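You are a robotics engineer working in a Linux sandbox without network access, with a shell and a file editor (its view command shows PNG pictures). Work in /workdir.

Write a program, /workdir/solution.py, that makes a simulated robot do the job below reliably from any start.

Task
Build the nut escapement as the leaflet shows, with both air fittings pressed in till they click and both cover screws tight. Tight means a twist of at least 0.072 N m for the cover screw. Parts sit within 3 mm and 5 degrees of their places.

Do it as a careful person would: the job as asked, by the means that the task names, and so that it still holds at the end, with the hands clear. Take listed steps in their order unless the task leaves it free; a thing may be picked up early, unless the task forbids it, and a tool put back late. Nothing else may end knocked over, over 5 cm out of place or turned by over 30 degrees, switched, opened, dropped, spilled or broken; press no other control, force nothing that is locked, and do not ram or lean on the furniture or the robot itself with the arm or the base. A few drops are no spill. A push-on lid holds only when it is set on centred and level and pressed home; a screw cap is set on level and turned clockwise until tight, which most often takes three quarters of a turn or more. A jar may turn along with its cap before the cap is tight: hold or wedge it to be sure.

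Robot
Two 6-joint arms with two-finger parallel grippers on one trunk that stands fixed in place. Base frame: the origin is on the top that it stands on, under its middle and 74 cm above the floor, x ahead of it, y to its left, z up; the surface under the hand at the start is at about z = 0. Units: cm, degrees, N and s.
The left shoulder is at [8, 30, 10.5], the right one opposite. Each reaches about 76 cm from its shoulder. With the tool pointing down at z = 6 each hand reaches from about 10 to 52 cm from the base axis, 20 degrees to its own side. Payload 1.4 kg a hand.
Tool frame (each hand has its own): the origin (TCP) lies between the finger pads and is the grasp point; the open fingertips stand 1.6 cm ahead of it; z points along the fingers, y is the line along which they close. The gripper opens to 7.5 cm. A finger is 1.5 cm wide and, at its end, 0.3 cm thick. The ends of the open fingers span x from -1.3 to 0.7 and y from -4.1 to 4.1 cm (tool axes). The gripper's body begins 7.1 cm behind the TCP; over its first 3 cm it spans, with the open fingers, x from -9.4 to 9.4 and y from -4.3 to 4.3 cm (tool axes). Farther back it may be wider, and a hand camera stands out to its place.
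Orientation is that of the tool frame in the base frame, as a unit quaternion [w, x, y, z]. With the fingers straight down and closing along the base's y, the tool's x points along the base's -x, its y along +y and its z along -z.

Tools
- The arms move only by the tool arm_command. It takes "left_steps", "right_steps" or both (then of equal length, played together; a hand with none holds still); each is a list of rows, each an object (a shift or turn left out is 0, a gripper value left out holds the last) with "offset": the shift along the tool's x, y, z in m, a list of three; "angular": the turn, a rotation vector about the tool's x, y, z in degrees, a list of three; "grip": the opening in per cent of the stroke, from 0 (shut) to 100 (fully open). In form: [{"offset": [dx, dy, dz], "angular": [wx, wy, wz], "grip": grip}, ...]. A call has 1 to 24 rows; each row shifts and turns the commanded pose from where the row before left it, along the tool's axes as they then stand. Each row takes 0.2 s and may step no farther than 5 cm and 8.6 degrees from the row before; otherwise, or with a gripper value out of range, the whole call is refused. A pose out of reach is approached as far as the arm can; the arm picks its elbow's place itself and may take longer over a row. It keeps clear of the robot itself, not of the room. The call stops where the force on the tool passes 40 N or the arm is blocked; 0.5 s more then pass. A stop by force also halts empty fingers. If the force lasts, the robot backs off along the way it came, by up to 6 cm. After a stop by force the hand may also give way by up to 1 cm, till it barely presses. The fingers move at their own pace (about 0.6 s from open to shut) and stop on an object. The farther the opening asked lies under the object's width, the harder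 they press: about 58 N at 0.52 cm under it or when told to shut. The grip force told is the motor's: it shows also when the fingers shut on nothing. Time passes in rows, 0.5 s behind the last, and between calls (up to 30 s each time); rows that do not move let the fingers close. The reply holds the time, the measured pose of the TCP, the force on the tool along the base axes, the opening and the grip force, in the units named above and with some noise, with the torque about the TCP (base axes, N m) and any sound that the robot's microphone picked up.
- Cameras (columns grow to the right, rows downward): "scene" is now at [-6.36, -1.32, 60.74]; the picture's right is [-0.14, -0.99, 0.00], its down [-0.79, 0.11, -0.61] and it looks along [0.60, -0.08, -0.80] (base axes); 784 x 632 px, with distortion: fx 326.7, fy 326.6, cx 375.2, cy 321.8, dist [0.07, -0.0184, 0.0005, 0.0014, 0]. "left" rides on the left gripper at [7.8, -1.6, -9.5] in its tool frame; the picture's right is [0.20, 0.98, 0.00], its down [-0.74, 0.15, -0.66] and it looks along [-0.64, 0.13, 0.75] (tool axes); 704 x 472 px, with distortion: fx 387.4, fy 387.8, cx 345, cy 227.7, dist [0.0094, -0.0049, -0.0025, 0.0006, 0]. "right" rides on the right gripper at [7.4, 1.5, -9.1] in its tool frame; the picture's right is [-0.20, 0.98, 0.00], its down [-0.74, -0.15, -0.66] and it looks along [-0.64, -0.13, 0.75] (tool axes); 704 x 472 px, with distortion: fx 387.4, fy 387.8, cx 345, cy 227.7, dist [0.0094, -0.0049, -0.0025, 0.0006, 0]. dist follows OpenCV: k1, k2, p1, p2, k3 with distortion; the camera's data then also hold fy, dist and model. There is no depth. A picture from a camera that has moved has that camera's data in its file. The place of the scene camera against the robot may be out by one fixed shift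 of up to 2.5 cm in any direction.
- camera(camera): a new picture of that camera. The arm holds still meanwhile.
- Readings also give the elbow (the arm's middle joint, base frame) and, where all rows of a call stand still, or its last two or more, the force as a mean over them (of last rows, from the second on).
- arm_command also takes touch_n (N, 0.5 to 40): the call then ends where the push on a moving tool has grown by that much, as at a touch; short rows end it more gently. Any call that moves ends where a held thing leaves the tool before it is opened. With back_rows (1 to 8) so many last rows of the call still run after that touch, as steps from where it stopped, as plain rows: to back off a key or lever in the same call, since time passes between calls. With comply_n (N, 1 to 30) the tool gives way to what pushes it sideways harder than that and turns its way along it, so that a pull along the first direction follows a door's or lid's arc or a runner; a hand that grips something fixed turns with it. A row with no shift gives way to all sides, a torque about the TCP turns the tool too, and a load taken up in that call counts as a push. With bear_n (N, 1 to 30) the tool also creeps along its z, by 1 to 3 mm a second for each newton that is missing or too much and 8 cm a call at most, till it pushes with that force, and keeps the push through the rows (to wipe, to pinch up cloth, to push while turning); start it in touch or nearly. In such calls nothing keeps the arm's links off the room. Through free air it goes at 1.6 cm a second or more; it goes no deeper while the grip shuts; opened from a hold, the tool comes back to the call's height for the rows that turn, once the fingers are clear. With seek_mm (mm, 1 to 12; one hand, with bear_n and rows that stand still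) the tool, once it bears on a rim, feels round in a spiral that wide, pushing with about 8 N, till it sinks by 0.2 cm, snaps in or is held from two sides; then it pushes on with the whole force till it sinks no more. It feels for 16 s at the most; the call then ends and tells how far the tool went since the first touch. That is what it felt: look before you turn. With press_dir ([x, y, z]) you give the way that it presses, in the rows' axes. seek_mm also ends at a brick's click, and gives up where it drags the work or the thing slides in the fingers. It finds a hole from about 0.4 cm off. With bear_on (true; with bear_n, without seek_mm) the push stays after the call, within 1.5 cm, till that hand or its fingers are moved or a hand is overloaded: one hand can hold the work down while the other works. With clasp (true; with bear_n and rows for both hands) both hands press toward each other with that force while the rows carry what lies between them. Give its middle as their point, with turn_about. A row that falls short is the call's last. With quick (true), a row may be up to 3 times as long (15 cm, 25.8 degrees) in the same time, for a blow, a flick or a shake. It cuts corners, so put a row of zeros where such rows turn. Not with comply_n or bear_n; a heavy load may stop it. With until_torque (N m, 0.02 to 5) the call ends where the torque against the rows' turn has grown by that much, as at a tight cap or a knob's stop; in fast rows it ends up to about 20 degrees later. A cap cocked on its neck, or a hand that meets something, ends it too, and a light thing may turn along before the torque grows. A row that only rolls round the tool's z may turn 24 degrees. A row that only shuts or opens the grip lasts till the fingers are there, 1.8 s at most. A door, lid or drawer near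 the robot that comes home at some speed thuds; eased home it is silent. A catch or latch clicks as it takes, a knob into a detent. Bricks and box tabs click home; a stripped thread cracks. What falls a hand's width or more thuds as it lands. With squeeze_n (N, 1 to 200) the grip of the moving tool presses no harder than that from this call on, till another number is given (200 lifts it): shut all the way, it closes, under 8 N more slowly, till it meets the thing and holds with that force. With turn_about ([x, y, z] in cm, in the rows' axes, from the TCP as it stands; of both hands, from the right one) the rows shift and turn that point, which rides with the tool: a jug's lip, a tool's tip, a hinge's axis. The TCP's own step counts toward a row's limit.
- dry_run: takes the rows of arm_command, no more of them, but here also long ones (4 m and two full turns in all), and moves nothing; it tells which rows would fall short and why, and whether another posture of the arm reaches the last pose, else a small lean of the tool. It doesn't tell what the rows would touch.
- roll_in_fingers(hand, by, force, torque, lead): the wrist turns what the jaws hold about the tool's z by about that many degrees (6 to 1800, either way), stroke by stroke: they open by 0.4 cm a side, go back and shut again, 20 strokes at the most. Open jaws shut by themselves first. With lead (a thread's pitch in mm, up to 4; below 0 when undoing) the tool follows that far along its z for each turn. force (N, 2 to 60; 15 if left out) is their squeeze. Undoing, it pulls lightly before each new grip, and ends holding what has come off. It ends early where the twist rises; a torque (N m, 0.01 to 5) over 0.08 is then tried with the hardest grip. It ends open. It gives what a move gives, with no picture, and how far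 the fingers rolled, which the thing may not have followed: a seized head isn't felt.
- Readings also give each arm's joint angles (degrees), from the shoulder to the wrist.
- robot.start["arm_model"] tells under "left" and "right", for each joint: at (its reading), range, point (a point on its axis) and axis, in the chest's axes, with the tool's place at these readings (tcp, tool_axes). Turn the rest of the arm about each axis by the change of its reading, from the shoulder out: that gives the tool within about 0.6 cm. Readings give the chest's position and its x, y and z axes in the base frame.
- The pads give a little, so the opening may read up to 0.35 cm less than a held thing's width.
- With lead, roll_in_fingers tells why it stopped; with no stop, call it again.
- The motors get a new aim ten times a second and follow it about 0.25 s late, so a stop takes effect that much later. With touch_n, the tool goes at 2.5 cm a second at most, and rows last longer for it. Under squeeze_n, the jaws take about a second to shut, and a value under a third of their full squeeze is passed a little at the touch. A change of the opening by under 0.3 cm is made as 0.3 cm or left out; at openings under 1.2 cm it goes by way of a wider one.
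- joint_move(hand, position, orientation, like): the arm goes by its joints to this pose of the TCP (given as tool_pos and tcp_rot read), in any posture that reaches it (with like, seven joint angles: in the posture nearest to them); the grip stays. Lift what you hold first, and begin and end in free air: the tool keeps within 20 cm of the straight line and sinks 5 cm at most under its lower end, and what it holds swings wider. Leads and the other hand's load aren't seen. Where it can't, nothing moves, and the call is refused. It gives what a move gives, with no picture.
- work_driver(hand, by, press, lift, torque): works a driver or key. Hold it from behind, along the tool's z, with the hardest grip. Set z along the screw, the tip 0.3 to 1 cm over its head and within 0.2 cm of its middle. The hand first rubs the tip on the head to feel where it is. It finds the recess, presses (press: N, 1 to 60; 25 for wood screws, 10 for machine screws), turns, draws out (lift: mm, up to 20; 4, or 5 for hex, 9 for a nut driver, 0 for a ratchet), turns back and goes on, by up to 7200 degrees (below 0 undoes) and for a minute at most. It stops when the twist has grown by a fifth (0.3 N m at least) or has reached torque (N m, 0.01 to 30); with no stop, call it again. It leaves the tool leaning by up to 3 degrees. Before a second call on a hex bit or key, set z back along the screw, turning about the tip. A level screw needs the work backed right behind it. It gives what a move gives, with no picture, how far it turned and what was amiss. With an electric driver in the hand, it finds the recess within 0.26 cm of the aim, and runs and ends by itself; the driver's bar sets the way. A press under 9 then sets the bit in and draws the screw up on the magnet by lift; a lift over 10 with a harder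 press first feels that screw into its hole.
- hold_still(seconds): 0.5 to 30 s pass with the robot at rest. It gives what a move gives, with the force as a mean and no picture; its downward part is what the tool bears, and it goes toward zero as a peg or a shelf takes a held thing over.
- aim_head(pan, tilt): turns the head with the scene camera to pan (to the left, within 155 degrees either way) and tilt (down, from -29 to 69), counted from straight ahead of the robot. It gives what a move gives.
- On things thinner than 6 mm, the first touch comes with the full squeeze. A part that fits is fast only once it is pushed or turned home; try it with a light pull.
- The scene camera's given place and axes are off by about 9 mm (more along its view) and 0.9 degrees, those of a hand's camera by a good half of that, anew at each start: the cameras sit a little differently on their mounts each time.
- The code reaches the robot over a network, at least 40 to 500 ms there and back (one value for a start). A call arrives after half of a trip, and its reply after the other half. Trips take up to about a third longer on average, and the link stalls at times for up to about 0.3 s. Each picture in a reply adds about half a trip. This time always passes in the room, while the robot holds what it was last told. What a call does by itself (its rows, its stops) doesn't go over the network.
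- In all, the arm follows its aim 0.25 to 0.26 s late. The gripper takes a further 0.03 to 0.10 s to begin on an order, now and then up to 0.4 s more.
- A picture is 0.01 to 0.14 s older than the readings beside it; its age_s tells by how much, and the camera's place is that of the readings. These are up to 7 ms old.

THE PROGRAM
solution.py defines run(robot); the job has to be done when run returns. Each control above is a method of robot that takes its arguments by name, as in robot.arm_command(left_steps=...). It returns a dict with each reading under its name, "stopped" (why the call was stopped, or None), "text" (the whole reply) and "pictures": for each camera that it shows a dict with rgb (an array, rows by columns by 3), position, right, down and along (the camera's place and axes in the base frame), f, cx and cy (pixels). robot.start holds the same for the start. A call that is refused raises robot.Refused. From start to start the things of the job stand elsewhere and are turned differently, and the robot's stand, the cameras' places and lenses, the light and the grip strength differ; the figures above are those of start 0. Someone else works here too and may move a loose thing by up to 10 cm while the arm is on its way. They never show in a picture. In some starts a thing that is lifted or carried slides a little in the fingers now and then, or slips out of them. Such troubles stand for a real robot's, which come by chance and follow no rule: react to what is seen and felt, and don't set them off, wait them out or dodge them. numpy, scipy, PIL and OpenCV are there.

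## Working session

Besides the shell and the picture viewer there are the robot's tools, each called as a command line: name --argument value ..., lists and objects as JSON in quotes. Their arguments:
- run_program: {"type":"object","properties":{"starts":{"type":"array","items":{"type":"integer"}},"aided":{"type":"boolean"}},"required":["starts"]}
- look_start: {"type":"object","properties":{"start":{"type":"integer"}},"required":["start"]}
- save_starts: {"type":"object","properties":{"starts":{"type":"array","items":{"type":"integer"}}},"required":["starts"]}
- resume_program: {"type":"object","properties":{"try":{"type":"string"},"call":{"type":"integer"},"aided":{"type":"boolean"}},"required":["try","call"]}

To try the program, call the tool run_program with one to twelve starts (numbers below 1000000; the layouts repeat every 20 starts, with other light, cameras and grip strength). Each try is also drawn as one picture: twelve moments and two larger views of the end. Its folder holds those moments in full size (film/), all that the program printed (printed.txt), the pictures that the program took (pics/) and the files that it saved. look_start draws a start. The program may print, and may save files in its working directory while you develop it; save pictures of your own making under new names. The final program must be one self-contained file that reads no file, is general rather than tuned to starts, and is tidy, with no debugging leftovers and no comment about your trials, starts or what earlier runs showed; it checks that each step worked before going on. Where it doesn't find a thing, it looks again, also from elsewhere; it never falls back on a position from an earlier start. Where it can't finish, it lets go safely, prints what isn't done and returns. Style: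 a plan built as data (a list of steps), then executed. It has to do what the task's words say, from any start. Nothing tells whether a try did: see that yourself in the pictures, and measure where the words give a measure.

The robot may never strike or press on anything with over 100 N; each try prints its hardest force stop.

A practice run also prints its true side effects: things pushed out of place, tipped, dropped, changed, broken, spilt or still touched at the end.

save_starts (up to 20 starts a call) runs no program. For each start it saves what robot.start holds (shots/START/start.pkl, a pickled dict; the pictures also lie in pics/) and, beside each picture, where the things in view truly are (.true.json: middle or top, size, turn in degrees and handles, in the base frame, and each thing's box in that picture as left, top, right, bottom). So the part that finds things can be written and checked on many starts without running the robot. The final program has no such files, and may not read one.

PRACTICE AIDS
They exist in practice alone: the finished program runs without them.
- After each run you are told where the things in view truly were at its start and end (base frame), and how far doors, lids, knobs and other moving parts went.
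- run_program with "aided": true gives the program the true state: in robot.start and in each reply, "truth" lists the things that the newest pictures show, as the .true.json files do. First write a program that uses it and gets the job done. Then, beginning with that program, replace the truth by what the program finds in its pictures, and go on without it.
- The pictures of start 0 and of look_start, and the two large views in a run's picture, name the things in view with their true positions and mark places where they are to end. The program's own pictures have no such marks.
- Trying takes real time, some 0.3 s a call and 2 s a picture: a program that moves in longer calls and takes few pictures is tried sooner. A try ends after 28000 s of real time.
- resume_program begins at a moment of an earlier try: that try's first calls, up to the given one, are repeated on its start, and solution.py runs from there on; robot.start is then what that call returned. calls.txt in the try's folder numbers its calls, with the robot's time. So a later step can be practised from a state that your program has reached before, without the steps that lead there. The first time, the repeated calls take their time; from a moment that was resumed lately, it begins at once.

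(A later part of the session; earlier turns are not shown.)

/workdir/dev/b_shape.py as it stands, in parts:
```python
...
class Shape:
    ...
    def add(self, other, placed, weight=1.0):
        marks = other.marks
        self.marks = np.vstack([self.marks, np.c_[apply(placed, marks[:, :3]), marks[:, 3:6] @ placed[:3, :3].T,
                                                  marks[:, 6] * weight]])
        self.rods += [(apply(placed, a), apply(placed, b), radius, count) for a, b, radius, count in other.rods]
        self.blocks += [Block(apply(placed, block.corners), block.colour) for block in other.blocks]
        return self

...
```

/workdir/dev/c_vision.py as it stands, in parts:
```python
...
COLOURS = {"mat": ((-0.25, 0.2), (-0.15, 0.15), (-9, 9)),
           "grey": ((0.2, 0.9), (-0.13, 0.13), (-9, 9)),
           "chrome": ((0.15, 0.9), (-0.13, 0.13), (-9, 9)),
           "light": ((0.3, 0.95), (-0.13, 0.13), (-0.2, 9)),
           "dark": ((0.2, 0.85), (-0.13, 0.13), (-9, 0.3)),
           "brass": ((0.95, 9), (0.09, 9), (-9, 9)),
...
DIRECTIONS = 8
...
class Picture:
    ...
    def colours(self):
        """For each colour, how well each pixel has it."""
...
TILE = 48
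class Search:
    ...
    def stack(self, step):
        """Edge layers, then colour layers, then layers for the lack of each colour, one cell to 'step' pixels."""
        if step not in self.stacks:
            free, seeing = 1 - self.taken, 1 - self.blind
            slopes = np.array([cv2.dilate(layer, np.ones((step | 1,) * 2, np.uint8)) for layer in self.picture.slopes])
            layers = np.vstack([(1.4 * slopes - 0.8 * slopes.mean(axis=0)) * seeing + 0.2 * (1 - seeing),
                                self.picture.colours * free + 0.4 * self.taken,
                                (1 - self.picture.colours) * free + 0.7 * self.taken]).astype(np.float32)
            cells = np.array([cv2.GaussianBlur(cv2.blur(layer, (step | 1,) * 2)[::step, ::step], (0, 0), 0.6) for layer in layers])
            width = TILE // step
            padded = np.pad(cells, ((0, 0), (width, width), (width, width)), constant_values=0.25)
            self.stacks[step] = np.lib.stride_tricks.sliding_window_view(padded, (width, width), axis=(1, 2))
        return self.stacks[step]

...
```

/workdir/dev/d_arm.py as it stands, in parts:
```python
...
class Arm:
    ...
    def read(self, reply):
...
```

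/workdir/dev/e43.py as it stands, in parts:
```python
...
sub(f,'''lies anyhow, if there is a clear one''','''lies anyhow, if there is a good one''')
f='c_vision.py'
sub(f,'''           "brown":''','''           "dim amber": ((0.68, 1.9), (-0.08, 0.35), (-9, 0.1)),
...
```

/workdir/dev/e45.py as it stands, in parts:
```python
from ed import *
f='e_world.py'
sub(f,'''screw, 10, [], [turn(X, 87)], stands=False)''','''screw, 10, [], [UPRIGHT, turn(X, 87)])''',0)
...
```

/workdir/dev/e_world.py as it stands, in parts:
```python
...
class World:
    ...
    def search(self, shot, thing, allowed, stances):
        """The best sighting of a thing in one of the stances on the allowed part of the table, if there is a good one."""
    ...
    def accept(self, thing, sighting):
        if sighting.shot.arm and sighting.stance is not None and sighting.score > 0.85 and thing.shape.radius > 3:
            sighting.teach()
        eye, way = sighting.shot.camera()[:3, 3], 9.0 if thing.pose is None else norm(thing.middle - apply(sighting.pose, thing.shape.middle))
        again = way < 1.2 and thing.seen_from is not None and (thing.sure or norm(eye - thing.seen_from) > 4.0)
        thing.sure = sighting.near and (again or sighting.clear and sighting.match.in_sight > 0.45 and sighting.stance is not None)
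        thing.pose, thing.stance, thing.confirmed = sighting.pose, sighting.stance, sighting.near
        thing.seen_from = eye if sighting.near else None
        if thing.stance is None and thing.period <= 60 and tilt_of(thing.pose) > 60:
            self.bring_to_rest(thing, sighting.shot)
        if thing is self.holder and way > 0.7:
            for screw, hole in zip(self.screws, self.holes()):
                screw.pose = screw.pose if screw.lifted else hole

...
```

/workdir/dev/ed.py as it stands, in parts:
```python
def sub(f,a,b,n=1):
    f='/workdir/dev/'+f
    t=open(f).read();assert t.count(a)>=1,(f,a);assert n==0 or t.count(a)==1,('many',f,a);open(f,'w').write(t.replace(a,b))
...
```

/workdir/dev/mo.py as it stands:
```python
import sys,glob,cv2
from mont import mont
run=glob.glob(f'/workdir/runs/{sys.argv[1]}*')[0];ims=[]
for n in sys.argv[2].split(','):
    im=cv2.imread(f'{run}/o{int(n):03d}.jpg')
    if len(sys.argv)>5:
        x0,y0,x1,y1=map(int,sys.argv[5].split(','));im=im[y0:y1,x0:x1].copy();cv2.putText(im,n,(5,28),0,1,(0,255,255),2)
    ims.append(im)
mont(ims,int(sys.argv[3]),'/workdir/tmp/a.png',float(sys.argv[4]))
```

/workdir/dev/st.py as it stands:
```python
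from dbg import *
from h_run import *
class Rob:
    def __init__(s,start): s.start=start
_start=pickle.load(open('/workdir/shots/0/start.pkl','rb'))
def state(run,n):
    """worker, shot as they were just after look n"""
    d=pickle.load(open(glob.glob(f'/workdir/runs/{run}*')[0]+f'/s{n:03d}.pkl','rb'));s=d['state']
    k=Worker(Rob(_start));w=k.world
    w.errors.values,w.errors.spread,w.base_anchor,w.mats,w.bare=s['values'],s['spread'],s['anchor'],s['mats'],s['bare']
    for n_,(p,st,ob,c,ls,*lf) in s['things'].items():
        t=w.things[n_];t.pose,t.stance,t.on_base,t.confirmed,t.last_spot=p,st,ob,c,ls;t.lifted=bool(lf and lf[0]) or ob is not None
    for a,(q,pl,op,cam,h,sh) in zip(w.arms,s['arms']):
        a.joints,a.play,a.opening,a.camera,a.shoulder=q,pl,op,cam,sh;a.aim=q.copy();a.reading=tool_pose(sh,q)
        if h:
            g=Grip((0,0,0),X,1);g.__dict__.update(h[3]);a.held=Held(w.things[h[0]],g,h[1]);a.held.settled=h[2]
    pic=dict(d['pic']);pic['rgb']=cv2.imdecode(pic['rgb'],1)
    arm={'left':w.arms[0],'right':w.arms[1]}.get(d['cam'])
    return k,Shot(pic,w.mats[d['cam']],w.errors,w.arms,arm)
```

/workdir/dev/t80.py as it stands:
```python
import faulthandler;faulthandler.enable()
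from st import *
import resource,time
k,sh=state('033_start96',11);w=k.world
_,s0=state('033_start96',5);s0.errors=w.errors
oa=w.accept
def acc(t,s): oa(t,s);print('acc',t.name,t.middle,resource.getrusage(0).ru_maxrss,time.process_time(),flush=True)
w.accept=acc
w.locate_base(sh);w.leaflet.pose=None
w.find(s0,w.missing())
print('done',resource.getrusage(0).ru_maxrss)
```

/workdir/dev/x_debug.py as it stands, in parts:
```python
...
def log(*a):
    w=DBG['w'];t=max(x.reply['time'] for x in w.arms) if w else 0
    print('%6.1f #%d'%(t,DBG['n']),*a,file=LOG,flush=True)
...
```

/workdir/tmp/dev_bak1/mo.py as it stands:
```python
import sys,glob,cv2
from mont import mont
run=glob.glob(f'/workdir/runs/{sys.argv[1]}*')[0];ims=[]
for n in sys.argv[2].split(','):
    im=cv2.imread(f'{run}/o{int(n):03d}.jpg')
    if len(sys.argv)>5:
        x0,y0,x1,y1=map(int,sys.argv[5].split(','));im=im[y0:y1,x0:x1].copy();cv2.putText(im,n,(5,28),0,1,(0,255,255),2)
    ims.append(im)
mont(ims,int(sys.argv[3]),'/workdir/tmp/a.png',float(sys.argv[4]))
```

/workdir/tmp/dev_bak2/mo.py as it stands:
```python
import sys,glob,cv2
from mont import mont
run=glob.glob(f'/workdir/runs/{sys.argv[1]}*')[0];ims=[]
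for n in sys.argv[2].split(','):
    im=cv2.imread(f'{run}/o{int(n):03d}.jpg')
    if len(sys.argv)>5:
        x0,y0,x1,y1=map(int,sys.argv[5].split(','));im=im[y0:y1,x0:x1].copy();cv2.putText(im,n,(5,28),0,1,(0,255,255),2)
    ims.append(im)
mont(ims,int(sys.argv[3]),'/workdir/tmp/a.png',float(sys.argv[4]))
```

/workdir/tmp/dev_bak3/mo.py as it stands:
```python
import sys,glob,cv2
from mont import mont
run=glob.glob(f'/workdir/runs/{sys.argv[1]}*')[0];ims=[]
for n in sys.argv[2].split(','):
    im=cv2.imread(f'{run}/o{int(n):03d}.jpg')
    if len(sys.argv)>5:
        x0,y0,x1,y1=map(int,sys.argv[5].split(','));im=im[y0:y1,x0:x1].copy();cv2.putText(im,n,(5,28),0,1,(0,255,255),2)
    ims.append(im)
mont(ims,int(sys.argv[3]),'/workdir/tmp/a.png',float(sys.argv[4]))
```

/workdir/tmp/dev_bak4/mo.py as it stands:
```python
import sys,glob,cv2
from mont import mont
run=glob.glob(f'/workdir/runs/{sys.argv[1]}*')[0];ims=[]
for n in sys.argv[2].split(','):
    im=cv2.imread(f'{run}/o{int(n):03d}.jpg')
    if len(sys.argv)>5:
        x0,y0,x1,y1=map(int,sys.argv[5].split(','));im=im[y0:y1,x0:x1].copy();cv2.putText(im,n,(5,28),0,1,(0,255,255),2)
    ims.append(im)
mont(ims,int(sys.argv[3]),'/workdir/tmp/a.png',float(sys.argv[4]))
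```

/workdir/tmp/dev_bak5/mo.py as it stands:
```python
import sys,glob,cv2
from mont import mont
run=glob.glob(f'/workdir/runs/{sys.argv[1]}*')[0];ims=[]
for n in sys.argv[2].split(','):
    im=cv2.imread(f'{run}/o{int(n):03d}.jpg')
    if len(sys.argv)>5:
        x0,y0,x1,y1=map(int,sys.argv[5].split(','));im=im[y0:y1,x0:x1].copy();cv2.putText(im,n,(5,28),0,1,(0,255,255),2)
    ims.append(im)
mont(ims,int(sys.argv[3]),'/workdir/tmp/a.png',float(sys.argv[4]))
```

View /workdir/tmp/a.png

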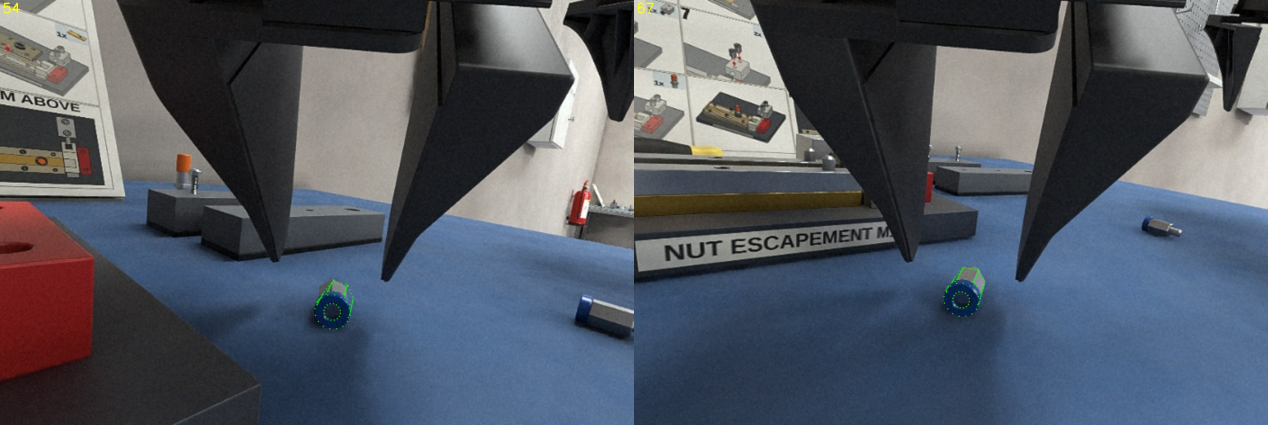

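```bash
cd /workdir; sed -n '327,440p' runs/033_start89/log.txt | grep -vE "  base |trim True|forget|host|seen (driver|holder|stand|sensor|cover|plate)" | cut -c1-165; cd dev; python3 mo.py 033_start89 84,85,86,90,91,92 3 0.45
```

```text
 892.4 #78   shows True [  0.02   0.02  -0.    -0.04   0.05 -10.9 ]
 892.4 #78   plan first screw ('right', array([0.  , 0.  , 3.65]), 'tilt 10', array([ 9., 29., 87., 62., -8., 93.])) True None
 900.1 #78 CLOSE_ON
 901.7 #79   shows True [ 0.02 -0.03 -0.    0.08  0.03  1.96]
 910.7 #79   trim False 4 [-0.02 -0.05 -0.07 -0.35  0.   -0.11] bias [ 0.11  0.   -0.28  0.11 -0.16  0.33] fr [0.23 1.05 1.07 0.68 0.8  0.46]
 913.3 #79   closed True 0.78 0.88
 913.3 #79 ENTER
 920.6 #80   held first screw [ 0.07  0.03  0.05 -0.31 -0.4  -0.08] sup 0.92 n 55 open 0.78 true err [-0.07  0.09  0.04] tilt 0.4/1
 930.6 #80   trim False 6 [-0.03  0.04  0.02  0.04  0.    0.59] bias [-0.02  0.1  -0.66  0.15 -0.18  0.31] fr [0.22 1.21 1.01 0.67 0.77 0.49]
 930.6 #81   held first screw [ 0.09  0.01  0.03 -0.52 -0.31 -0.11] sup 0.93 n 54 open 0.78 true err [0.   0.06 0.07] tilt 0.6/1
 939.5 #81   trim False 6 [-0.13 -0.17 -0.1  -0.67  0.61  0.34] bias [-0.02  0.09 -0.66  0.32 -0.32  0.19] fr [0.22 1.25 1.01 0.6  0.72 0.59]
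 941.4 #81   height 3.22 off [ 0.08 -0.39  3.22 -1.52 -0.24 -0.32] lag [ 0.19  2.01 -0.89  0.5   0.38 -0.43] F [-0.5  1.1  2.2]
 942.8 #82   held first screw [ 0.09  0.01  0.03 -0.42 -0.5  -0.08] sup 0.94 n 53 open 0.78 true err [0.07 0.11 0.02] tilt 1.1/2
 947.5 #83   held first screw [ 0.09  0.01  0.03 -0.31 -0.25 -0.06] sup 0.94 n 54 open 0.78 true err [ 0.09  0.07 -0.1 ] tilt 0.7/2
 955.7 #83   height 2.46 off [ 0.02 -0.15  2.46  0.05  0.28 -0.12] lag [ 0.06  1.66 -1.25  0.09 -0.86  0.43] F [-1.3 -2.9 -1.1]
 957.3 #83   height 1.51 off [0.05 0.13 1.52 0.41 0.04 0.02] lag [-0.32 -1.34  0.4  -0.5  -0.84 -0.51] F [5.1 6.4 1.2]
 958.9 #83   height 1.23 off [ 0.02  0.1   1.23 -0.19  0.03  0.4 ] lag [-0.3  -0.73  0.9  -1.09  0.45 -0.11] F [3.9 5.5 3.7]
 962.5 #83   height 1.10 off [ 0.08  0.15  1.1   0.47 -1.07 -0.47] lag [ 0.13  1.91  0.44 -0.26  1.67  0.56] F [1.5 1.4 6.9]
 964.0 #83   height 1.10 off [ 0.11  0.11  1.1   0.25 -1.13 -0.03] lag [ 0.67  1.97  1.14 -1.42  1.7  -0.14] F [2.8 1.1 8. ]
 967.6 #83   height 1.16 off [ 0.12 -0.06  1.16 -0.09 -0.47 -0.24] lag [ 0.26  1.82 -1.33 -0.53  0.96  0.5 ] F [-4.7 -6.6 -0.1]
 969.2 #83   height 1.13 off [ 0.16 -0.03  1.13 -0.13 -0.58  0.27] lag [ 0.27  1.82  1.64 -1.51  1.08 -0.12] F [3.5 1.8 8.1]
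 972.8 #83   height 1.10 off [ 0.42  0.02  1.1   0.1  -1.32  0.01] lag [ 0.52  1.76  0.86 -0.67  1.84  0.73] F [-0.9 -3.6  6.2]
 974.4 #83   height 1.10 off [ 0.44  0.02  1.1   0.07 -1.38  0.01] lag [ 0.53  1.86  1.25 -1.12  1.89  0.73] F [3.7 2.4 9.9]
 977.9 #83   height 1.09 off [ 0.44  0.    1.09  0.1  -1.38 -0.09] lag [ 0.52  1.77  0.9  -0.7   1.89  0.63] F [-0.8 -2.6  5. ]
 979.5 #83   height 1.10 off [ 0.45  0.01  1.1  -0.06 -1.41  0.33] lag [ 0.53  1.86  1.23 -1.04  1.91 -0.1 ] F [4.  2.3 8.7]
 983.1 #83   height 1.09 off [ 0.48  0.    1.09 -0.21 -1.53  0.11] lag [ 0.55  2.16  1.09 -0.98  1.99  0.83] F [2.3 0.2 8.5]
 984.6 #83   height 1.10 off [ 0.48  0.01  1.1  -0.21 -1.53  0.12] lag [ 0.55  2.14  0.74 -0.61  1.99  0.83] F [1.7 0.5 7.8]
 988.2 #83   height 1.06 off [ 0.62  0.06  1.06 -0.1  -2.37 -0.08] lag [ 0.85  2.48  1.35 -1.49  2.83  0.78] F [ 3.4 -1.6 10.3]
 989.8 #83   height 1.13 off [ 0.28 -0.11  1.13 -0.29 -1.34 -0.16] lag [ 0.44  2.1  -1.09  0.57  1.78  0.74] F [-5.1 -5.4  0.1]
 989.8 #83 LET_GO
 994.3 #84   shows False [ 0.04 -0.09 -0.25  1.51  1.01 -3.75]
 994.3 #84 SITS first screw False [ 0.04 -0.09 -0.25  1.51  1.01 -3.75] sup 0.74
 994.3 #84 SETBACK the first screw doesn't sit in its place
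 994.3 #84 RECOVER
1009.0 #85   shows False [-0.14  0.02  1.12  1.28 -1.28 -0.81]
1009.0 #85 SITS first screw False [-0.14  0.02  1.12  1.28 -1.28 -0.81] sup 0.70
1012.5 #86   shows False False
1012.5 #86 SITS first screw False
1016.2 #87   shows False False
1027.7 #88   shows False False
1027.7 #88   seen first screw [28.23 10.5   5.39] yaw -0 tilt 5 sup 0.82 in 0.98 out 0.23 vis 0.76 loose unsure
1037.9 #89   shows False False
1037.9 #89   seen first screw [28.15 10.12  5.17] yaw -0 tilt 5 sup 0.75 in 0.86 out 0.94 vis 0.75 loose 
1037.9 #89   plan first screw ('left', array([0.  , 0.  , 3.65]), 'tilt 7', array([-43.,  11., 103.,  61.,  -1.,   3.])) True None
1043.7 #89 CLOSE_ON
1045.1 #90   shows False False
1045.1 #90   seen first screw [27.79 10.29  5.36] yaw 0 tilt 2 sup 0.76 in 0.90 out 0.88 vis 0.76 loose 
1056.2 #90 SETBACK the fingers missed the first screw
1056.2 #90 RECOVER
1062.2 #91   shows False [ 0.05 -0.16  1.07  1.01  4.79 -2.79]
1062.2 #91 SITS first screw False [ 0.05 -0.16  1.07  1.01  4.79 -2.79] sup 0.84
1065.9 #92   shows False [ 0.03 -0.14  0.89  3.86  3.68 -3.11]
1065.9 #92 SITS first screw False [ 0.03 -0.14  0.89  3.86  3.68 -3.11] sup 0.88
1069.5 #93   shows False False
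1069.5 #93   shows False False
1069.5 #94   shows False False
1069.5 #94   seen first screw [27.96 10.    5.43] yaw 0 tilt 5 sup 0.75 in 0.86 out 0.95 vis 0.77 loose unsure
1069.5 #95   shows False False
1069.5 #95   seen first screw [27.99  9.95  5.35] yaw 0 tilt 5 sup 0.73 in 0.85 out 0.94 vis 0.75 loose unsure
1088.1 #96   shows False False
1088.1 #96   shows False False
1088.1 #97   shows False False
1088.1 #97   seen first screw [28.25 10.57  5.36] yaw 0 tilt 5 sup 0.84 in 0.97 out 0.17 vis 0.76 loose unsure
1107.9 #98   shows False False
1107.9 #98   seen first screw [28.11 10.15  5.37] yaw -0 tilt 6 sup 0.72 in 0.87 out 0.96 vis 0.75 loose 
1107.9 #98   plan first screw ('left', array([0.  , 0.  , 3.65]), 'tilt 8', array([-43.,  11., 101.,  63.,  -4., -12.])) True None
1112.3 #98 CLOSE_ON
1113.8 #99   shows False False
1113.8 #99   seen first screw [27.71 10.15  5.34] yaw -0 tilt 2 sup 0.74 in 0.90 out 0.94 vis 0.75 loose 
1122.0 #99 SETBACK the fingers missed the first screw
1122.0 #99 RECOVER
```

View /workdir/tmp/a.png

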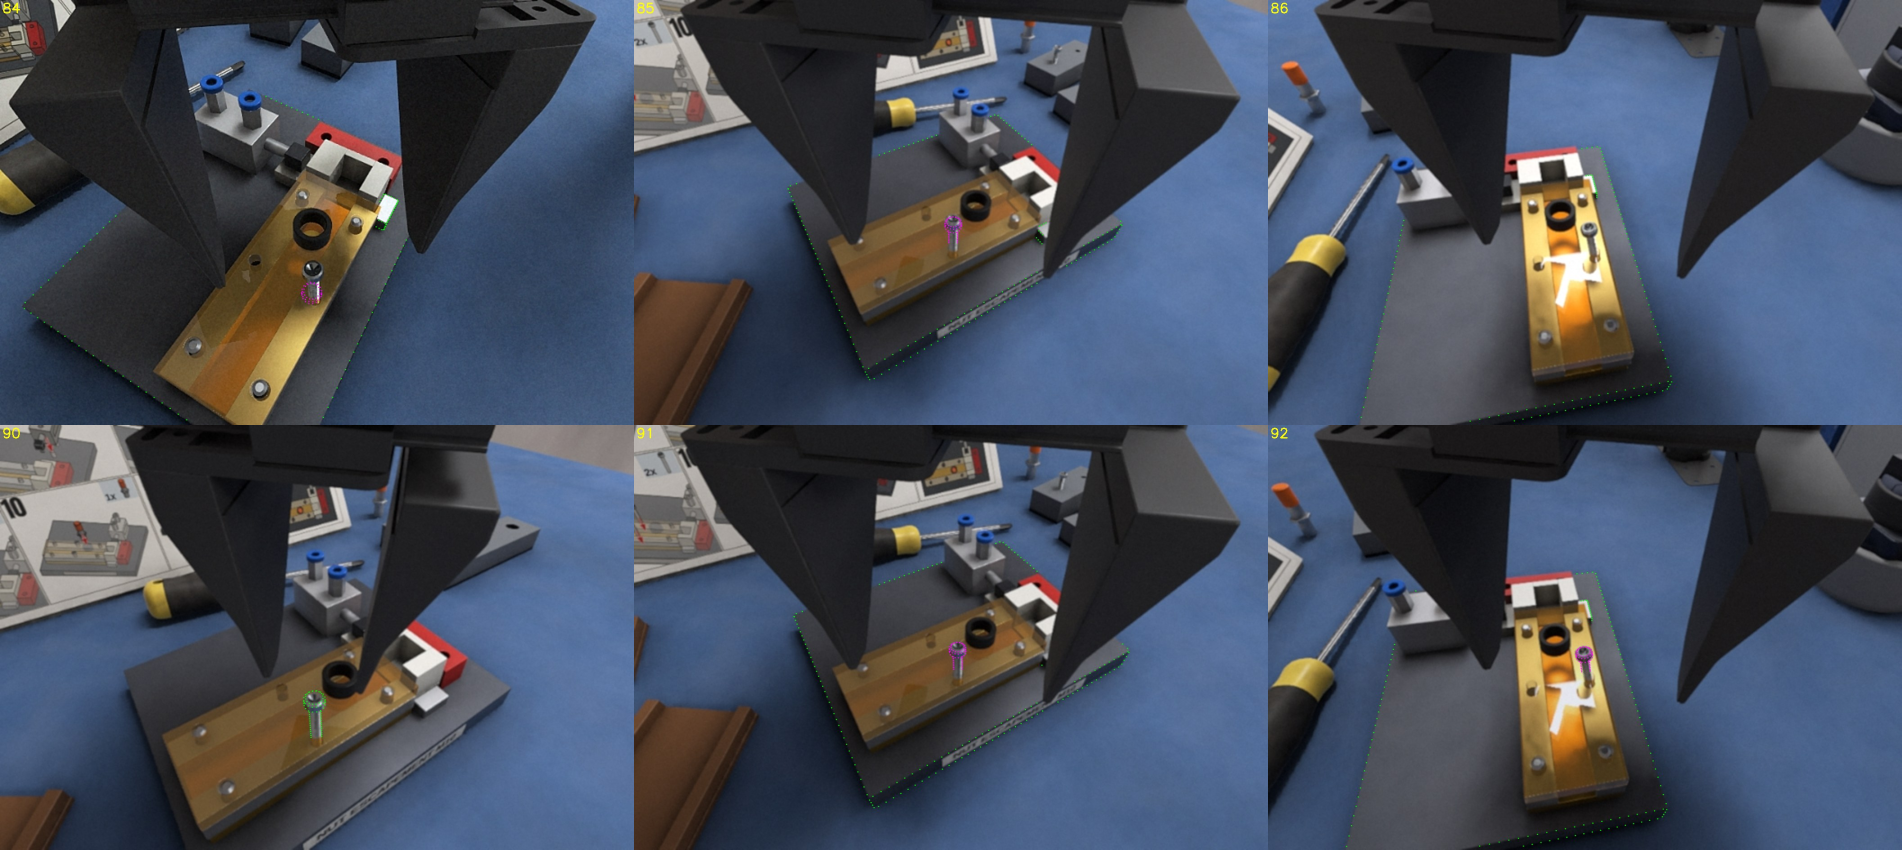

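```bash
cd /workdir/dev; cat > t82.py <<'E'
import re,glob,sys
for d in sorted(glob.glob('/workdir/runs/029_*')+glob.glob('/workdir/runs/033_*')):
    L=open(d+'/log.txt').read().split('\n');hs=[];name=None;err=''
    for l in L:
        if 'ENTER' in l: hs=[]
        m=re.search(r'held (\w+ screw|sensor).*true err \[(.*?)\] tilt (\S+)',l)
        if m: name=m.group(1);err=' '.join(m.group(2).split())+' t'+m.group(3)
        m=re.search(r'height (\S+) off',l)
        if m: hs.append('%.1f'%float(m.group(1)))
        m=re.search(r'SITS (\w+ screw|sensor) (\w+)|SETBACK the (\w+ screw|sensor) (.*)',l)
        if m and hs and name and sys.argv[1] in name:
            print(d[-11:-8],d[-2:],err,'|',' '.join(hs),'|',m.group(2) or m.group(4));hs=[]
E
python3 t82.py screw; grep -n "def screw_shape" -A14 b_shape.py; grep -n "def strip_shape" -A10 b_shape.py
```

```text
029 48 0.07 0.01 0.09 t1.2/0 | 3.1 2.3 2.3 2.2 1.4 0.5 | True
029 48 0.09 -0.1 0.08 t0.2/0 | 2.5 1.6 1.0 0.5 | True
029 54 0.01 0.09 -0.23 t4.0/4 | 2.5 1.6 0.7 0.2 | True
029 54 0.86 0.17 -0.46 t3.3/29 | 3.0 2.9 3.0 2.9 2.5 2.3 2.2 2.0 2.0 1.8 1.7 1.6 1.6 1.4 0.9 0.8 -0.3 0.3 | False
029 56 0.34 0.13 -0.01 t0.2/0 | 2.6 1.8 1.2 0.4 | True
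029 56 0.35 0.07 -0. t0.5/1 | 2.5 1.8 1.0 0.4 | True
029 60 0.12 -0.15 0.14 t8.2/7 | 2.5 2.5 2.2 1.5 1.4 1.5 1.4 1.4 1.4 1.4 1.4 1.4 1.4 1.4 1.4 | True
029 60 0.09 -0.06 0.01 t3.0/0 | 2.7 1.8 1.1 0.4 | False
029 62 0.05 -0.05 0. t0.8/1 | 2.4 1.6 0.8 0.5 | True
029 62 0.17 0.16 0.01 t0.8/1 | 2.6 1.9 1.2 0.6 | True
029 64 0.06 0.04 -0.01 t1.2/2 | 2.5 2.0 1.7 1.0 0.6 | True
029 64 0.04 0.07 0.02 t0.9/1 | 3.0 3.0 3.0 3.1 3.0 2.6 2.0 1.3 1.0 0.8 0.8 0.5 0.5 | True
029 67 0.02 -0.07 -0.14 t0.8/0 | 3.0 2.5 1.8 0.9 0.4 | True
029 67 -0.06 -0.05 -0.03 t0.5/0 | 2.5 1.9 1.6 1.5 0.9 0.7 0.5 0.5 | True
029 70 0.09 0.05 -0.01 t0.4/0 | 2.9 2.4 1.4 0.4 | True
029 70 0.04 0.1 -0.05 t0.5/1 | 3.0 2.5 1.8 0.8 0.5 | True
029 73 0.04 0.02 0.14 t2.0/2 | 2.4 1.7 0.9 0.5 | True
029 73 0.01 0.02 -0.1 t0.5/2 | 2.2 1.3 0.5 | True
029 75 0.09 0.23 -0.07 t0.2/0 | 2.5 2.3 2.2 2.2 2.2 1.6 1.0 0.7 0.3 0.5 | True
029 75 0.05 0.12 -0.09 t0.5/0 | 3.0 2.4 1.7 1.0 0.5 | True
029 79 0.03 0.03 0.04 t0.5/0 | 2.4 1.6 1.1 0.7 0.4 | True
029 79 -0.01 0.03 -0.04 t0.6/0 | 2.5 2.2 2.0 1.3 0.5 | True
033 54 -0.08 -0.1 -0.33 t5.6/5 | 2.7 2.7 2.7 2.6 | slides off its place
033 54 0.3 0.02 -0.61 t5.7/1 | 2.4 2.3 2.4 2.3 2.4 2.3 | slides off its place
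033 54 0. -0.11 -0.59 t1.6/5 | 2.6 2.4 2.4 2.3 2.4 2.3 2.3 2.3 | slides off its place
033 54 0.03 0.21 -0.58 t1.3/6 | 2.8 2.5 2.3 2.3 2.2 2.3 2.2 | slides off its place
033 54 0.17 -0.21 -0.62 t1.0/13 | 2.5 2.3 2.3 2.3 2.3 2.3 2.3 2.3 2.3 2.2 2.3 2.2 2.1 2.1 | False
033 54 0.08 0.19 -0.14 t1.4/2 | 2.8 2.9 2.9 2.9 2.9 2.8 2.9 2.4 2.1 2.0 2.0 2.1 2.0 2.0 2.0 2.0 2.0 2.0 2.0 2.0 2.0 | False
033 54 0.08 -0.03 0.16 t1.1/2 | 2.6 2.3 2.3 2.3 1.4 0.6 | True
033 54 -0.01 0.05 -0.07 t1.1/2 | 2.5 1.6 0.5 | True
033 58 0.02 0.12 -0.04 t0.7/1 | 2.5 1.8 1.0 0.4 | True
033 58 -0.04 0.09 0.03 t0.9/1 | 2.6 1.8 0.9 0.3 | True
033 60 0.06 0.05 0.1 t1.1/1 | 2.5 2.4 2.0 1.3 1.2 1.2 1.2 0.4 0.4 | True
033 60 -0. 0.1 0.12 t0.7/0 | 2.4 1.5 0.7 0.6 | True
033 82 0. 0.02 -0.01 t0.7/0 | 2.2 1.4 0.2 | True
033 82 0. 0.1 0.06 t0.5/0 | 2.3 1.5 0.9 0.5 | True
033 85 -0.04 0.03 -0.08 t0.6/1 | 2.5 1.6 0.7 0.3 | True
033 85 0.1 0.31 -0.2 t0.5/0 | 2.8 2.8 2.4 2.1 2.1 2.0 2.0 1.2 0.3 | True
033 88 0.03 0.07 0.06 t1.1/0 | 2.6 2.3 2.2 1.5 0.8 0.3 | True
033 88 0.04 0.04 0.08 t0.5/1 | 2.4 1.6 0.6 | True
033 89 0.09 0.07 -0.1 t0.7/2 | 3.2 2.5 1.5 1.2 1.1 1.1 1.2 1.1 1.1 1.1 1.1 1.1 1.1 1.1 1.1 1.1 | False
033 91 -0.02 0. -0.13 t0.7/2 | 2.9 2.8 2.0 1.2 0.3 | True
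033 91 -0.04 0.06 0.09 t1.1/2 | 3.0 2.9 2.8 3.0 2.3 1.5 0.8 0.4 | True
033 92 0.03 -0.03 -0.03 t0.7/0 | 2.2 2.2 1.7 0.8 0.2 | True
033 92 0.04 -0.01 0.08 t1.0/1 | 2.3 1.4 0.6 | True
212:def screw_shape():
213-    shape = Shape(0.15).rod((0, 0, 0.05), (0, 0, 3.5), 0.245, "chrome", ends=(2.5, 0))
214-    return shape.rod((0, 0, 3.5), (0, 0, 3.8), 0.44, "chrome", ends=(2.0, 1.0)).circle((0, 0, 3.89), 0.355)
215-
216-
217-@functools.cache
218-def screw_head_shape():
219-    return Shape(0.1).rod((0, 0, 3.5), (0, 0, 3.8), 0.44, "chrome", ends=(2.0, 1.0))
220-
221-
222-def base_shape():
223-    shape = Shape(0.45).box(span(9.73), span(7.745), (0, 1.8), "dark", foot=0.2)
224-    shape.spacing = 0.2
225-    shape.box((3.53, 5.47), (-6.29, -5.33), (1.8, 2.58), "grey", foot=0.3)
226-    pins = [(x, y, 4.18) for x in (-7.25, 1.75) for y in (-4.9, -1.6)]
162:def strip_shape(width, height, rows, colour):
163-    """The plate, a rail or the cover: pin holes at the ends and screw holes in the middle."""
164-    shape = Shape(0.3).box(span(5.99), span(width / 2 - 0.007), (0, height), colour)
165-    shape.holes(itertools.product(span(4.5), rows), 0.35, (0, height))
166-    return shape.holes(itertools.product([0], rows), 0.29, (0, height))
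167-
168-
169-def cover_shape():
170-    shape = strip_shape(4.8, 0.77, span(1.65), "amber")
171-    return shape.rod((2.6, 0, 0.77), (2.6, 0, 1.75), 0.94, "dark").circle((2.6, 0, 1.75), 0.64)
172-
```

```bash
cd /workdir/dev; sed -n '/^class Arm/,$p' d_arm.py
```

```text
class Arm:
    """One arm. 'joints' is where the motors are and 'aim' where they are told to be."""

    def __init__(self, robot, side, errors):
        self.robot, self.side, self.errors = robot, side, errors
        points = np.array(robot.start["arm_model"][side]["point"]) + robot.start["chest position"]
        self.shoulder = np.array([points[0, 0], points[0, 1], points[1, 2]])
        self.outward = 1.0 if side == "left" else -1.0
        self.joints, self.play = None, 0.0
        self.read(robot.start)
        self.aim, self.aim_known = self.joints.copy(), False
        self.lag = np.c_[np.zeros(6), FRICTION_LAG]
        self.lag_spread = np.array([np.diag([0.3, 0.25 * friction]) ** 2 for friction in FRICTION_LAG])
        self.camera = self.stated_camera = inverse(self.reading) @ stated_pose(robot.start["pictures"][side])
        self.held, self.heard = None, ""

    def read(self, reply):
        w, x, y, z = reply[self.side + "_tcp_rot"]
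        self.reading = pose(reply[self.side + "_tool_pos"], Rotation.from_quat([x, y, z, w]).as_matrix())
        joints = joint_angles(self.shoulder, self.reading)
        told = np.delete(reply[self.side + "_joint angles"], 2) - 90.0 * np.eye(6)[4]
        told[[0, 4, 5]] *= -self.outward
        sharpness = joint_effects(self.shoulder, joints, self.reading[:3, 3]) * np.array([[4.0]] * 3 + [[1.0]] * 3)
        joints += np.linalg.solve(sharpness.T @ sharpness + np.eye(6), told - joints)
        self.note(joints)
        self.reply, self.opening = reply, reply[self.side + "_opening"]
        self.force = np.array(reply[self.side + "_wrist_force"])

    def read_picture(self, picture):
        """The arm may have crept since the last reply, and the camera's data tell where to."""
        self.reading = stated_pose(picture) @ inverse(self.stated_camera)
        self.note(joint_angles(self.shoulder, self.reading))

    def note(self, joints):
        if self.joints is not None:
            self.play = float(np.clip(self.play + self.joints[0] - joints[0], -AZIMUTH_PLAY, AZIMUTH_PLAY))
            self.errors.drift(self.side, joints - self.joints)
        self.joints = joints

    def links(self):
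        return self.joints + self.play * np.eye(6)[0]

    def true_pose(self, links=None, errors=None):
        lasting, passing, mount, hand = (self.errors.values if errors is None else errors)[ERRORS[self.side]].reshape(4, 6)
        q = (self.links() if links is None else links) + lasting + passing
        return shift(*self.shoulder) @ from_twist(mount) @ tool_pose(np.zeros(3), q) @ from_twist(hand)

    def links_for(self, tool):
        lasting, passing, mount, hand = self.errors.values[ERRORS[self.side]].reshape(4, 6)
        plain = inverse(shift(*self.shoulder) @ from_twist(mount)) @ tool @ inverse(from_twist(hand))
        return joint_angles(np.zeros(3), plain) - lasting - passing

    def links_near(self, tool):
        """Link angles for that place of the TCP, with the tool leaning outward as far as the wrist needs it."""
        sideways = np.cross(unit((tool[:3, 3] - self.shoulder) * (1, 1, 0)), Z)
        for _ in range(8):
            links = self.links_for(tool)
            excess = max(links[3] - JOINT_HIGH[3], JOINT_LOW[2] - links[2]) + 1.5
            if excess < 0.3:
                break
            tool = pose(tool[:3, 3], rotation(sideways * min(0.4 * excess, 6.0)) @ tool[:3, :3])
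        return np.clip(links, JOINT_LOW, JOINT_HIGH)

    def give(self, links, point):
        """By how much the joints yield to each newton that pulls a point on the tool down."""
        point = apply(tool_pose(self.shoulder, links), point)
        return -math.degrees(0.01) * joint_effects(self.shoulder, links, point)[2] / STIFFNESS

    def sag(self, links):
        """By how much the joints yield to the weight of what the hand holds."""
        return self.held.thing.weight * self.give(links, apply(self.held.pose, self.held.thing.shape.middle)) if self.held else 0.0

    def call(self, control, **arguments):
        try:
            reply = getattr(self.robot, control)(**arguments)
        except self.robot.Refused as refusal:
            self.aim, self.aim_known = self.joints.copy(), False
            raise Setback(f"the {self.side} arm refused a move") from refusal
        self.read(reply)
        self.heard += reply["text"]
        if reply["stopped"] or control != "arm_command":
            self.aim, self.aim_known = self.joints.copy(), False
        return reply

    def jump(self, aim):
        """Sets the aim outright; rows only count on from the last one."""
        aim = np.clip(aim, JOINT_LOW, JOINT_HIGH)
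        goal = tool_pose(self.shoulder, aim)
        x, y, z, w = Rotation.from_matrix(goal[:3, :3]).as_quat()
        try:
            reply = self.call("joint_move", hand=self.side, position=goal[:3, 3].tolist(), orientation=[w, x, y, z])
        except Setback:
            return
        if not reply["stopped"]:
            self.aim, self.aim_known = aim, True

    def send(self, aims, opening=None, **options):
        """Plays the aims, a row each or more where a step is too long. False if the robot stopped short."""
        rows, last = [], tool_pose(self.shoulder, self.aim)
        aims = np.clip(aims, JOINT_LOW - 1.0, JOINT_HIGH + 1.0)
        for aim in aims:
            goal = tool_pose(self.shoulder, aim)
            whole = twist_of(inverse(last) @ goal)
            count = max(1, math.ceil(norm(whole[:3]) / (ROW_SHIFT + 0.4)), math.ceil(norm(whole[3:]) / (ROW_TURN + 0.5)))
            for index in range(count):
                following = between(last, goal, 1.0 / (count - index))
                rows.append(row_between(last, following))
                last = following
        if opening is not None:
            rows[0]["grip"] = float(np.clip(100 * opening / STROKE, 0, 100))
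        self.aim = aims[-1]
        for first in range(0, len(rows), ROWS_PER_CALL):
            steps = {self.side + "_steps": rows[first:first + ROWS_PER_CALL]}
            if self.call("arm_command", **steps, **options)["stopped"]:
                return False
        return True

    def meets_robot(self, tool):
        """Whether the way to that pose is barred by the robot itself."""
        row = row_between(tool_pose(self.shoulder, self.aim), tool_pose(self.shoulder, self.links_for(tool)))
        return "would meet" in self.robot.dry_run(**{self.side + "_steps": [row]})["text"]

    def grip(self, opening, **options):
        return self.send([self.aim] * 2, opening, **options)

    def follow(self, path, opening=None, rest=1):
        """Takes the links along a path, each motor aimed ahead by what friction, play and the load take up."""
        aims, links, play = [], self.links(), self.play
        lead = self.aim - self.joints + self.sag(links)
        start, way = self.joints, np.zeros(6)
        for following in path:
            moving = np.abs(following - links) > 0.015
            way = np.where(moving, np.sign(following - links), way)
            lead = np.where(moving, self.lag[:, 0] + way * self.lag[:, 1], lead)
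            play = -AZIMUTH_PLAY * way[0] if moving[0] else play
            links = np.where(moving, following, links)
            aims.append(links + lead - self.sag(links) - play * np.eye(6)[0])
        return self.send(aims + aims[-1:] * rest, opening), way * (np.abs(self.joints - start) > 0.12)

    def learn_lag(self, way, noise):
        """Each joint rests short of its aim by an offset plus or minus its friction; both are filtered."""
        short = self.aim - self.joints + self.sag(self.joints)
        self.lag_spread += np.diag([0.5 * noise, 0.1 * noise]) ** 2
        for joint in np.flatnonzero(way):
            row, spread = np.array([1.0, way[joint]]), self.lag_spread[joint]
            gain = spread @ row / (row @ spread @ row + noise ** 2)
            self.lag[joint] += gain * np.clip(short[joint] - row @ self.lag[joint], -1.5, 1.5)
            self.lag_spread[joint] = spread - np.outer(gain, row @ spread)
        self.lag = np.clip(self.lag, np.c_[np.full(6, -2.0), 0.4 * FRICTION_LAG], np.c_[np.full(6, 2.0), 2.0 * FRICTION_LAG])

    def change_load(self):
        self.lag[:, 0] = 0.0
        self.lag_spread[:, 0, 0] += 0.6 ** 2

    def travel(self, corners, opening=None):
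        """Goes through free air from one set of link angles to the next."""
        path, last = [], self.links()
        for corner in corners:
            frames = [tool_pose(self.shoulder, last + (corner - last) * share) for share in np.linspace(0, 1, 5)]
            steps = np.array([twist_of(inverse(a) @ b) for a, b in zip(frames, frames[1:])])
            count = math.ceil(4 * max(np.linalg.norm(steps[:, :3], axis=1).max() / ROW_SHIFT,
                                      np.linalg.norm(steps[:, 3:], axis=1).max() / ROW_TURN, 0.01))
            path += list(np.linspace(last, corner, count + 1)[1:])
            last = corner
        if not self.aim_known:
            self.jump(self.joints)
        done, way = self.follow(path, opening)
        if done and np.abs(self.links() - last).max() > 3.5:
            self.jump(last)
        elif done:
            self.learn_lag(way, 0.25)
        return done

    def glide(self, goal, step=1.5, opening=None, free=True):
        """Takes the tool straight to a pose; 'free' tells that it touches nothing there."""
        start = self.true_pose()
        whole = twist_of(inverse(start) @ goal)
        count = max(1, math.ceil(norm(whole[:3]) / step), math.ceil(norm(whole[3:]) / (3 * step)))
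        path = [self.links_near(between(start, goal, (index + 1) / count)) for index in range(count)]
        done, way = self.follow(path, opening)
        if done and free:
            self.learn_lag(way, 0.15)
        return done

    def miss(self, goal, point):
        """How far a point on the tool, and the tool's orientation, are from where the goal has them."""
        here = self.true_pose()
        return np.r_[apply(goal, point) - apply(here, point), rotation_vector(goal @ inverse(here))]

    def is_far_from(self, goal):
        miss = self.miss(goal, np.zeros(3))
        return norm(miss[:3]) > 1.3 or norm(miss[3:]) > 7.0

    def trim(self, goal, point, tolerance, tries=5):
        """Brings the tool to a pose within the tolerances, moving as few joints as will do."""
        for _ in range(tries):
            miss = self.miss(goal, point) / tolerance
            if np.abs(miss).max() < 1.0 or self.is_far_from(goal):
                break
            effects = joint_effects(self.shoulder, self.links(), apply(self.reading, point)) / tolerance[:, None]
            options = []
            for chosen in itertools.product((0.0, 1.0), repeat=6):
                used = effects * chosen
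                step = np.linalg.solve(used.T @ used + 0.05 * np.eye(6), used.T @ miss)
                unsure = (used ** 2).sum(axis=0) @ np.array([0.1, 0.07, 0.07, 0.05, 0.05, 0.05]) ** 2
                options.append((((miss - used @ step) ** 2).sum() + 0.5 * unsure + 0.02 * sum(chosen), tuple(step)))
            step = np.array(min(options[1:])[1])
            before = self.joints
            done, way = self.follow([self.links() + step], rest=2)
            if not done:
                return False
            self.learn_lag(way, 0.08)
            stuck = (np.abs(step) > 0.03) & (way == 0) & (np.abs(self.joints - before) < 0.4 * np.abs(step))
            self.lag += 0.05 * stuck[:, None] * np.c_[np.sign(step), np.ones(6)]
        return np.abs(self.miss(goal, point) / tolerance).max() < 1.0


def stated_pose(picture):
    axes = np.array([picture["right"], picture["down"], picture["along"]]).T
    return pose(picture["position"], Rotation.from_matrix(axes).as_matrix())


# ---------------------------------------------------------------------------
# What the readings and the cameras' data get wrong, learnt from the pictures
# ---------------------------------------------------------------------------

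ERRORS = {"left": slice(0, 24), "right": slice(24, 48), "scene": slice(48, 54), "base": slice(54, 57)}
PASSING_SPREAD = [0.1, 0.08, 0.1, 0.2, 0.2, 0.3]
ARM_SPREAD = ([1.2, 0.7, 0.7, 2.0, 2.0, 2.0] + PASSING_SPREAD + [0.4, 0.5, 0.15, 0.6, 0.5, 0.4]
              + [0.06, 0.06, 0.15, 0.4, 0.3, 0.4])


class Errors:
    """A Kalman filter over the scene camera's offset, the base's place and, for each arm, the lasting and the
    passing offsets of its joints and those of its mount and its hand."""

    def __init__(self):
        self.values = np.zeros(57)
        self.spread = np.diag(np.square(ARM_SPREAD * 2 + [1.8] * 3 + [0.9] * 3 + [4.0, 4.0, 5.0]))

    def loosen(self, name, amounts):
        index = ERRORS[name].start + np.arange(len(amounts))
        self.spread[index, index] += np.square(amounts)

    def drift(self, side, motion):
        share, kept = math.exp(-(0.2 + norm(motion)) / 20), np.ones(len(self.values))
        kept[ERRORS[side]][6:12] = share
        self.values, self.spread = self.values * kept, self.spread * np.outer(kept, kept)
        self.loosen(side, np.r_[0.003 * np.sqrt(np.abs(motion)), math.sqrt(1 - share ** 2) * np.array(PASSING_SPREAD)])

    def slopes(self, predict):
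        """How a predicted pose depends on each error."""
        back, steps = inverse(predict(self.values)), 0.01 * np.eye(len(self.values))
        return np.array([twist_of(back @ predict(self.values + step)) / 0.01 for step in steps]).T

    def update(self, slopes, prior, change, posterior):
        """A large correction leaves some doubt behind, since the slopes hold for small ones only."""
        gain = self.spread @ slopes.T @ np.linalg.inv(prior)
        self.values = self.values + gain @ change
        self.spread = self.spread - gain @ (prior - posterior) @ gain.T + np.diag(np.square(0.1 * gain @ change))
```

```bash
cd /workdir/dev; cat ed.py; cat > e46.py <<'E'
from ed import *
sub('c_vision.py','''            free, seeing = 1 - self.taken, 1 - self.blind
            slopes = np.array([cv2.dilate(layer, np.ones((step | 1,) * 2, np.uint8)) for layer in self.picture.slopes])
            layers = np.vstack([(1.4 * slopes - 0.8 * slopes.mean(axis=0)) * seeing + 0.2 * (1 - seeing),
                                self.picture.colours * free + 0.4 * self.taken,
                                (1 - self.picture.colours) * free + 0.7 * self.taken]).astype(np.float32)
            cells = np.array([cv2.GaussianBlur(cv2.blur(layer, (step | 1,) * 2)[::step, ::step], (0, 0), 0.6) for layer in layers])
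            width = TILE // step
            padded = np.pad(cells, ((0, 0), (width, width), (width, width)), constant_values=0.25)
            self.stacks[step] = np.lib.stride_tricks.sliding_window_view(padded, (width, width), axis=(1, 2))
''','''            free, seeing = 1 - self.taken, 1 - self.blind.astype(np.float32)
            box, width = (step | 1,) * 2, TILE // step
            slopes = [cv2.dilate(layer, np.ones(box, np.uint8)) for layer in self.picture.slopes]
            clutter = sum(slopes) / DIRECTIONS
            layers = itertools.chain(((1.4 * layer - 0.8 * clutter) * seeing + 0.2 * (1 - seeing) for layer in slopes),
                                     (layer * free + 0.4 * self.taken for layer in self.picture.colours),
                                     ((1 - layer) * free + 0.7 * self.taken for layer in self.picture.colours))
            cells = np.full((DIRECTIONS + 2 * len(COLOURS), *np.add(free[::step, ::step].shape, 2 * width)), 0.25, np.float32)
            for cell, layer in zip(cells, layers):
                cell[width:-width, width:-width] = cv2.GaussianBlur(cv2.blur(layer, box)[::step, ::step], (0, 0), 0.6)
            self.stacks[step] = np.lib.stride_tricks.sliding_window_view(cells, (width, width), axis=(1, 2))
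''')
sub('e_world.py','''        thing.sure = sighting.near and (again or sighting.clear and sighting.match.in_sight > 0.45 and sighting.stance is not None)
        thing.pose, thing.stance, thing.confirmed = sighting.pose, sighting.stance, sighting.near
        thing.seen_from = eye if sighting.near else None
''','''        plain = sighting.clear and sighting.match.in_sight > 0.45 and sighting.stance is not None
        thing.sure = bool(sighting.shot.arm) and sighting.near + again + plain >= 2
        thing.pose, thing.stance, thing.confirmed = sighting.pose, sighting.stance, sighting.near
        thing.seen_from = eye if sighting.shot.arm else None
''')
E
python3 e46.py; python3 t80.py | tail -4; python3 - <<'E'
from st import *
k,s0=state('033_start96',5)
print(s0.picture.colours.dtype,s0.picture.slopes.dtype)
import resource;print(resource.getrusage(0).ru_maxrss)
E
python3 -c "
import resource,sys;sys.path.insert(0,'/workdir/dev')
import h_run;print(resource.getrusage(0).ru_maxrss)"
```

```text
def sub(f,a,b,n=1):
    f='/workdir/dev/'+f
    t=open(f).read();assert t.count(a)>=1,(f,a);assert n==0 or t.count(a)==1,('many',f,a);open(f,'w').write(t.replace(a,b))
def cut(f,a,b,new):
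    """replace from a up to (not incl.) b"""
    f='/workdir/dev/'+f
    t=open(f).read();assert t.count(a)==1,(t.count(a),a);i=t.index(a);j=t.index(b,i+1) if b else len(t);open(f,'w').write(t[:i]+new+t[j:])
acc sensor [ 26.83 -18.22   2.54] 333884 25.062530062
acc first fitting [ 37.55 -13.81   0.55] 333884 27.042274672
acc second fitting [12.66  2.47  0.52] 333884 28.404160637
done 333884
float32 float32
183956
84724
```

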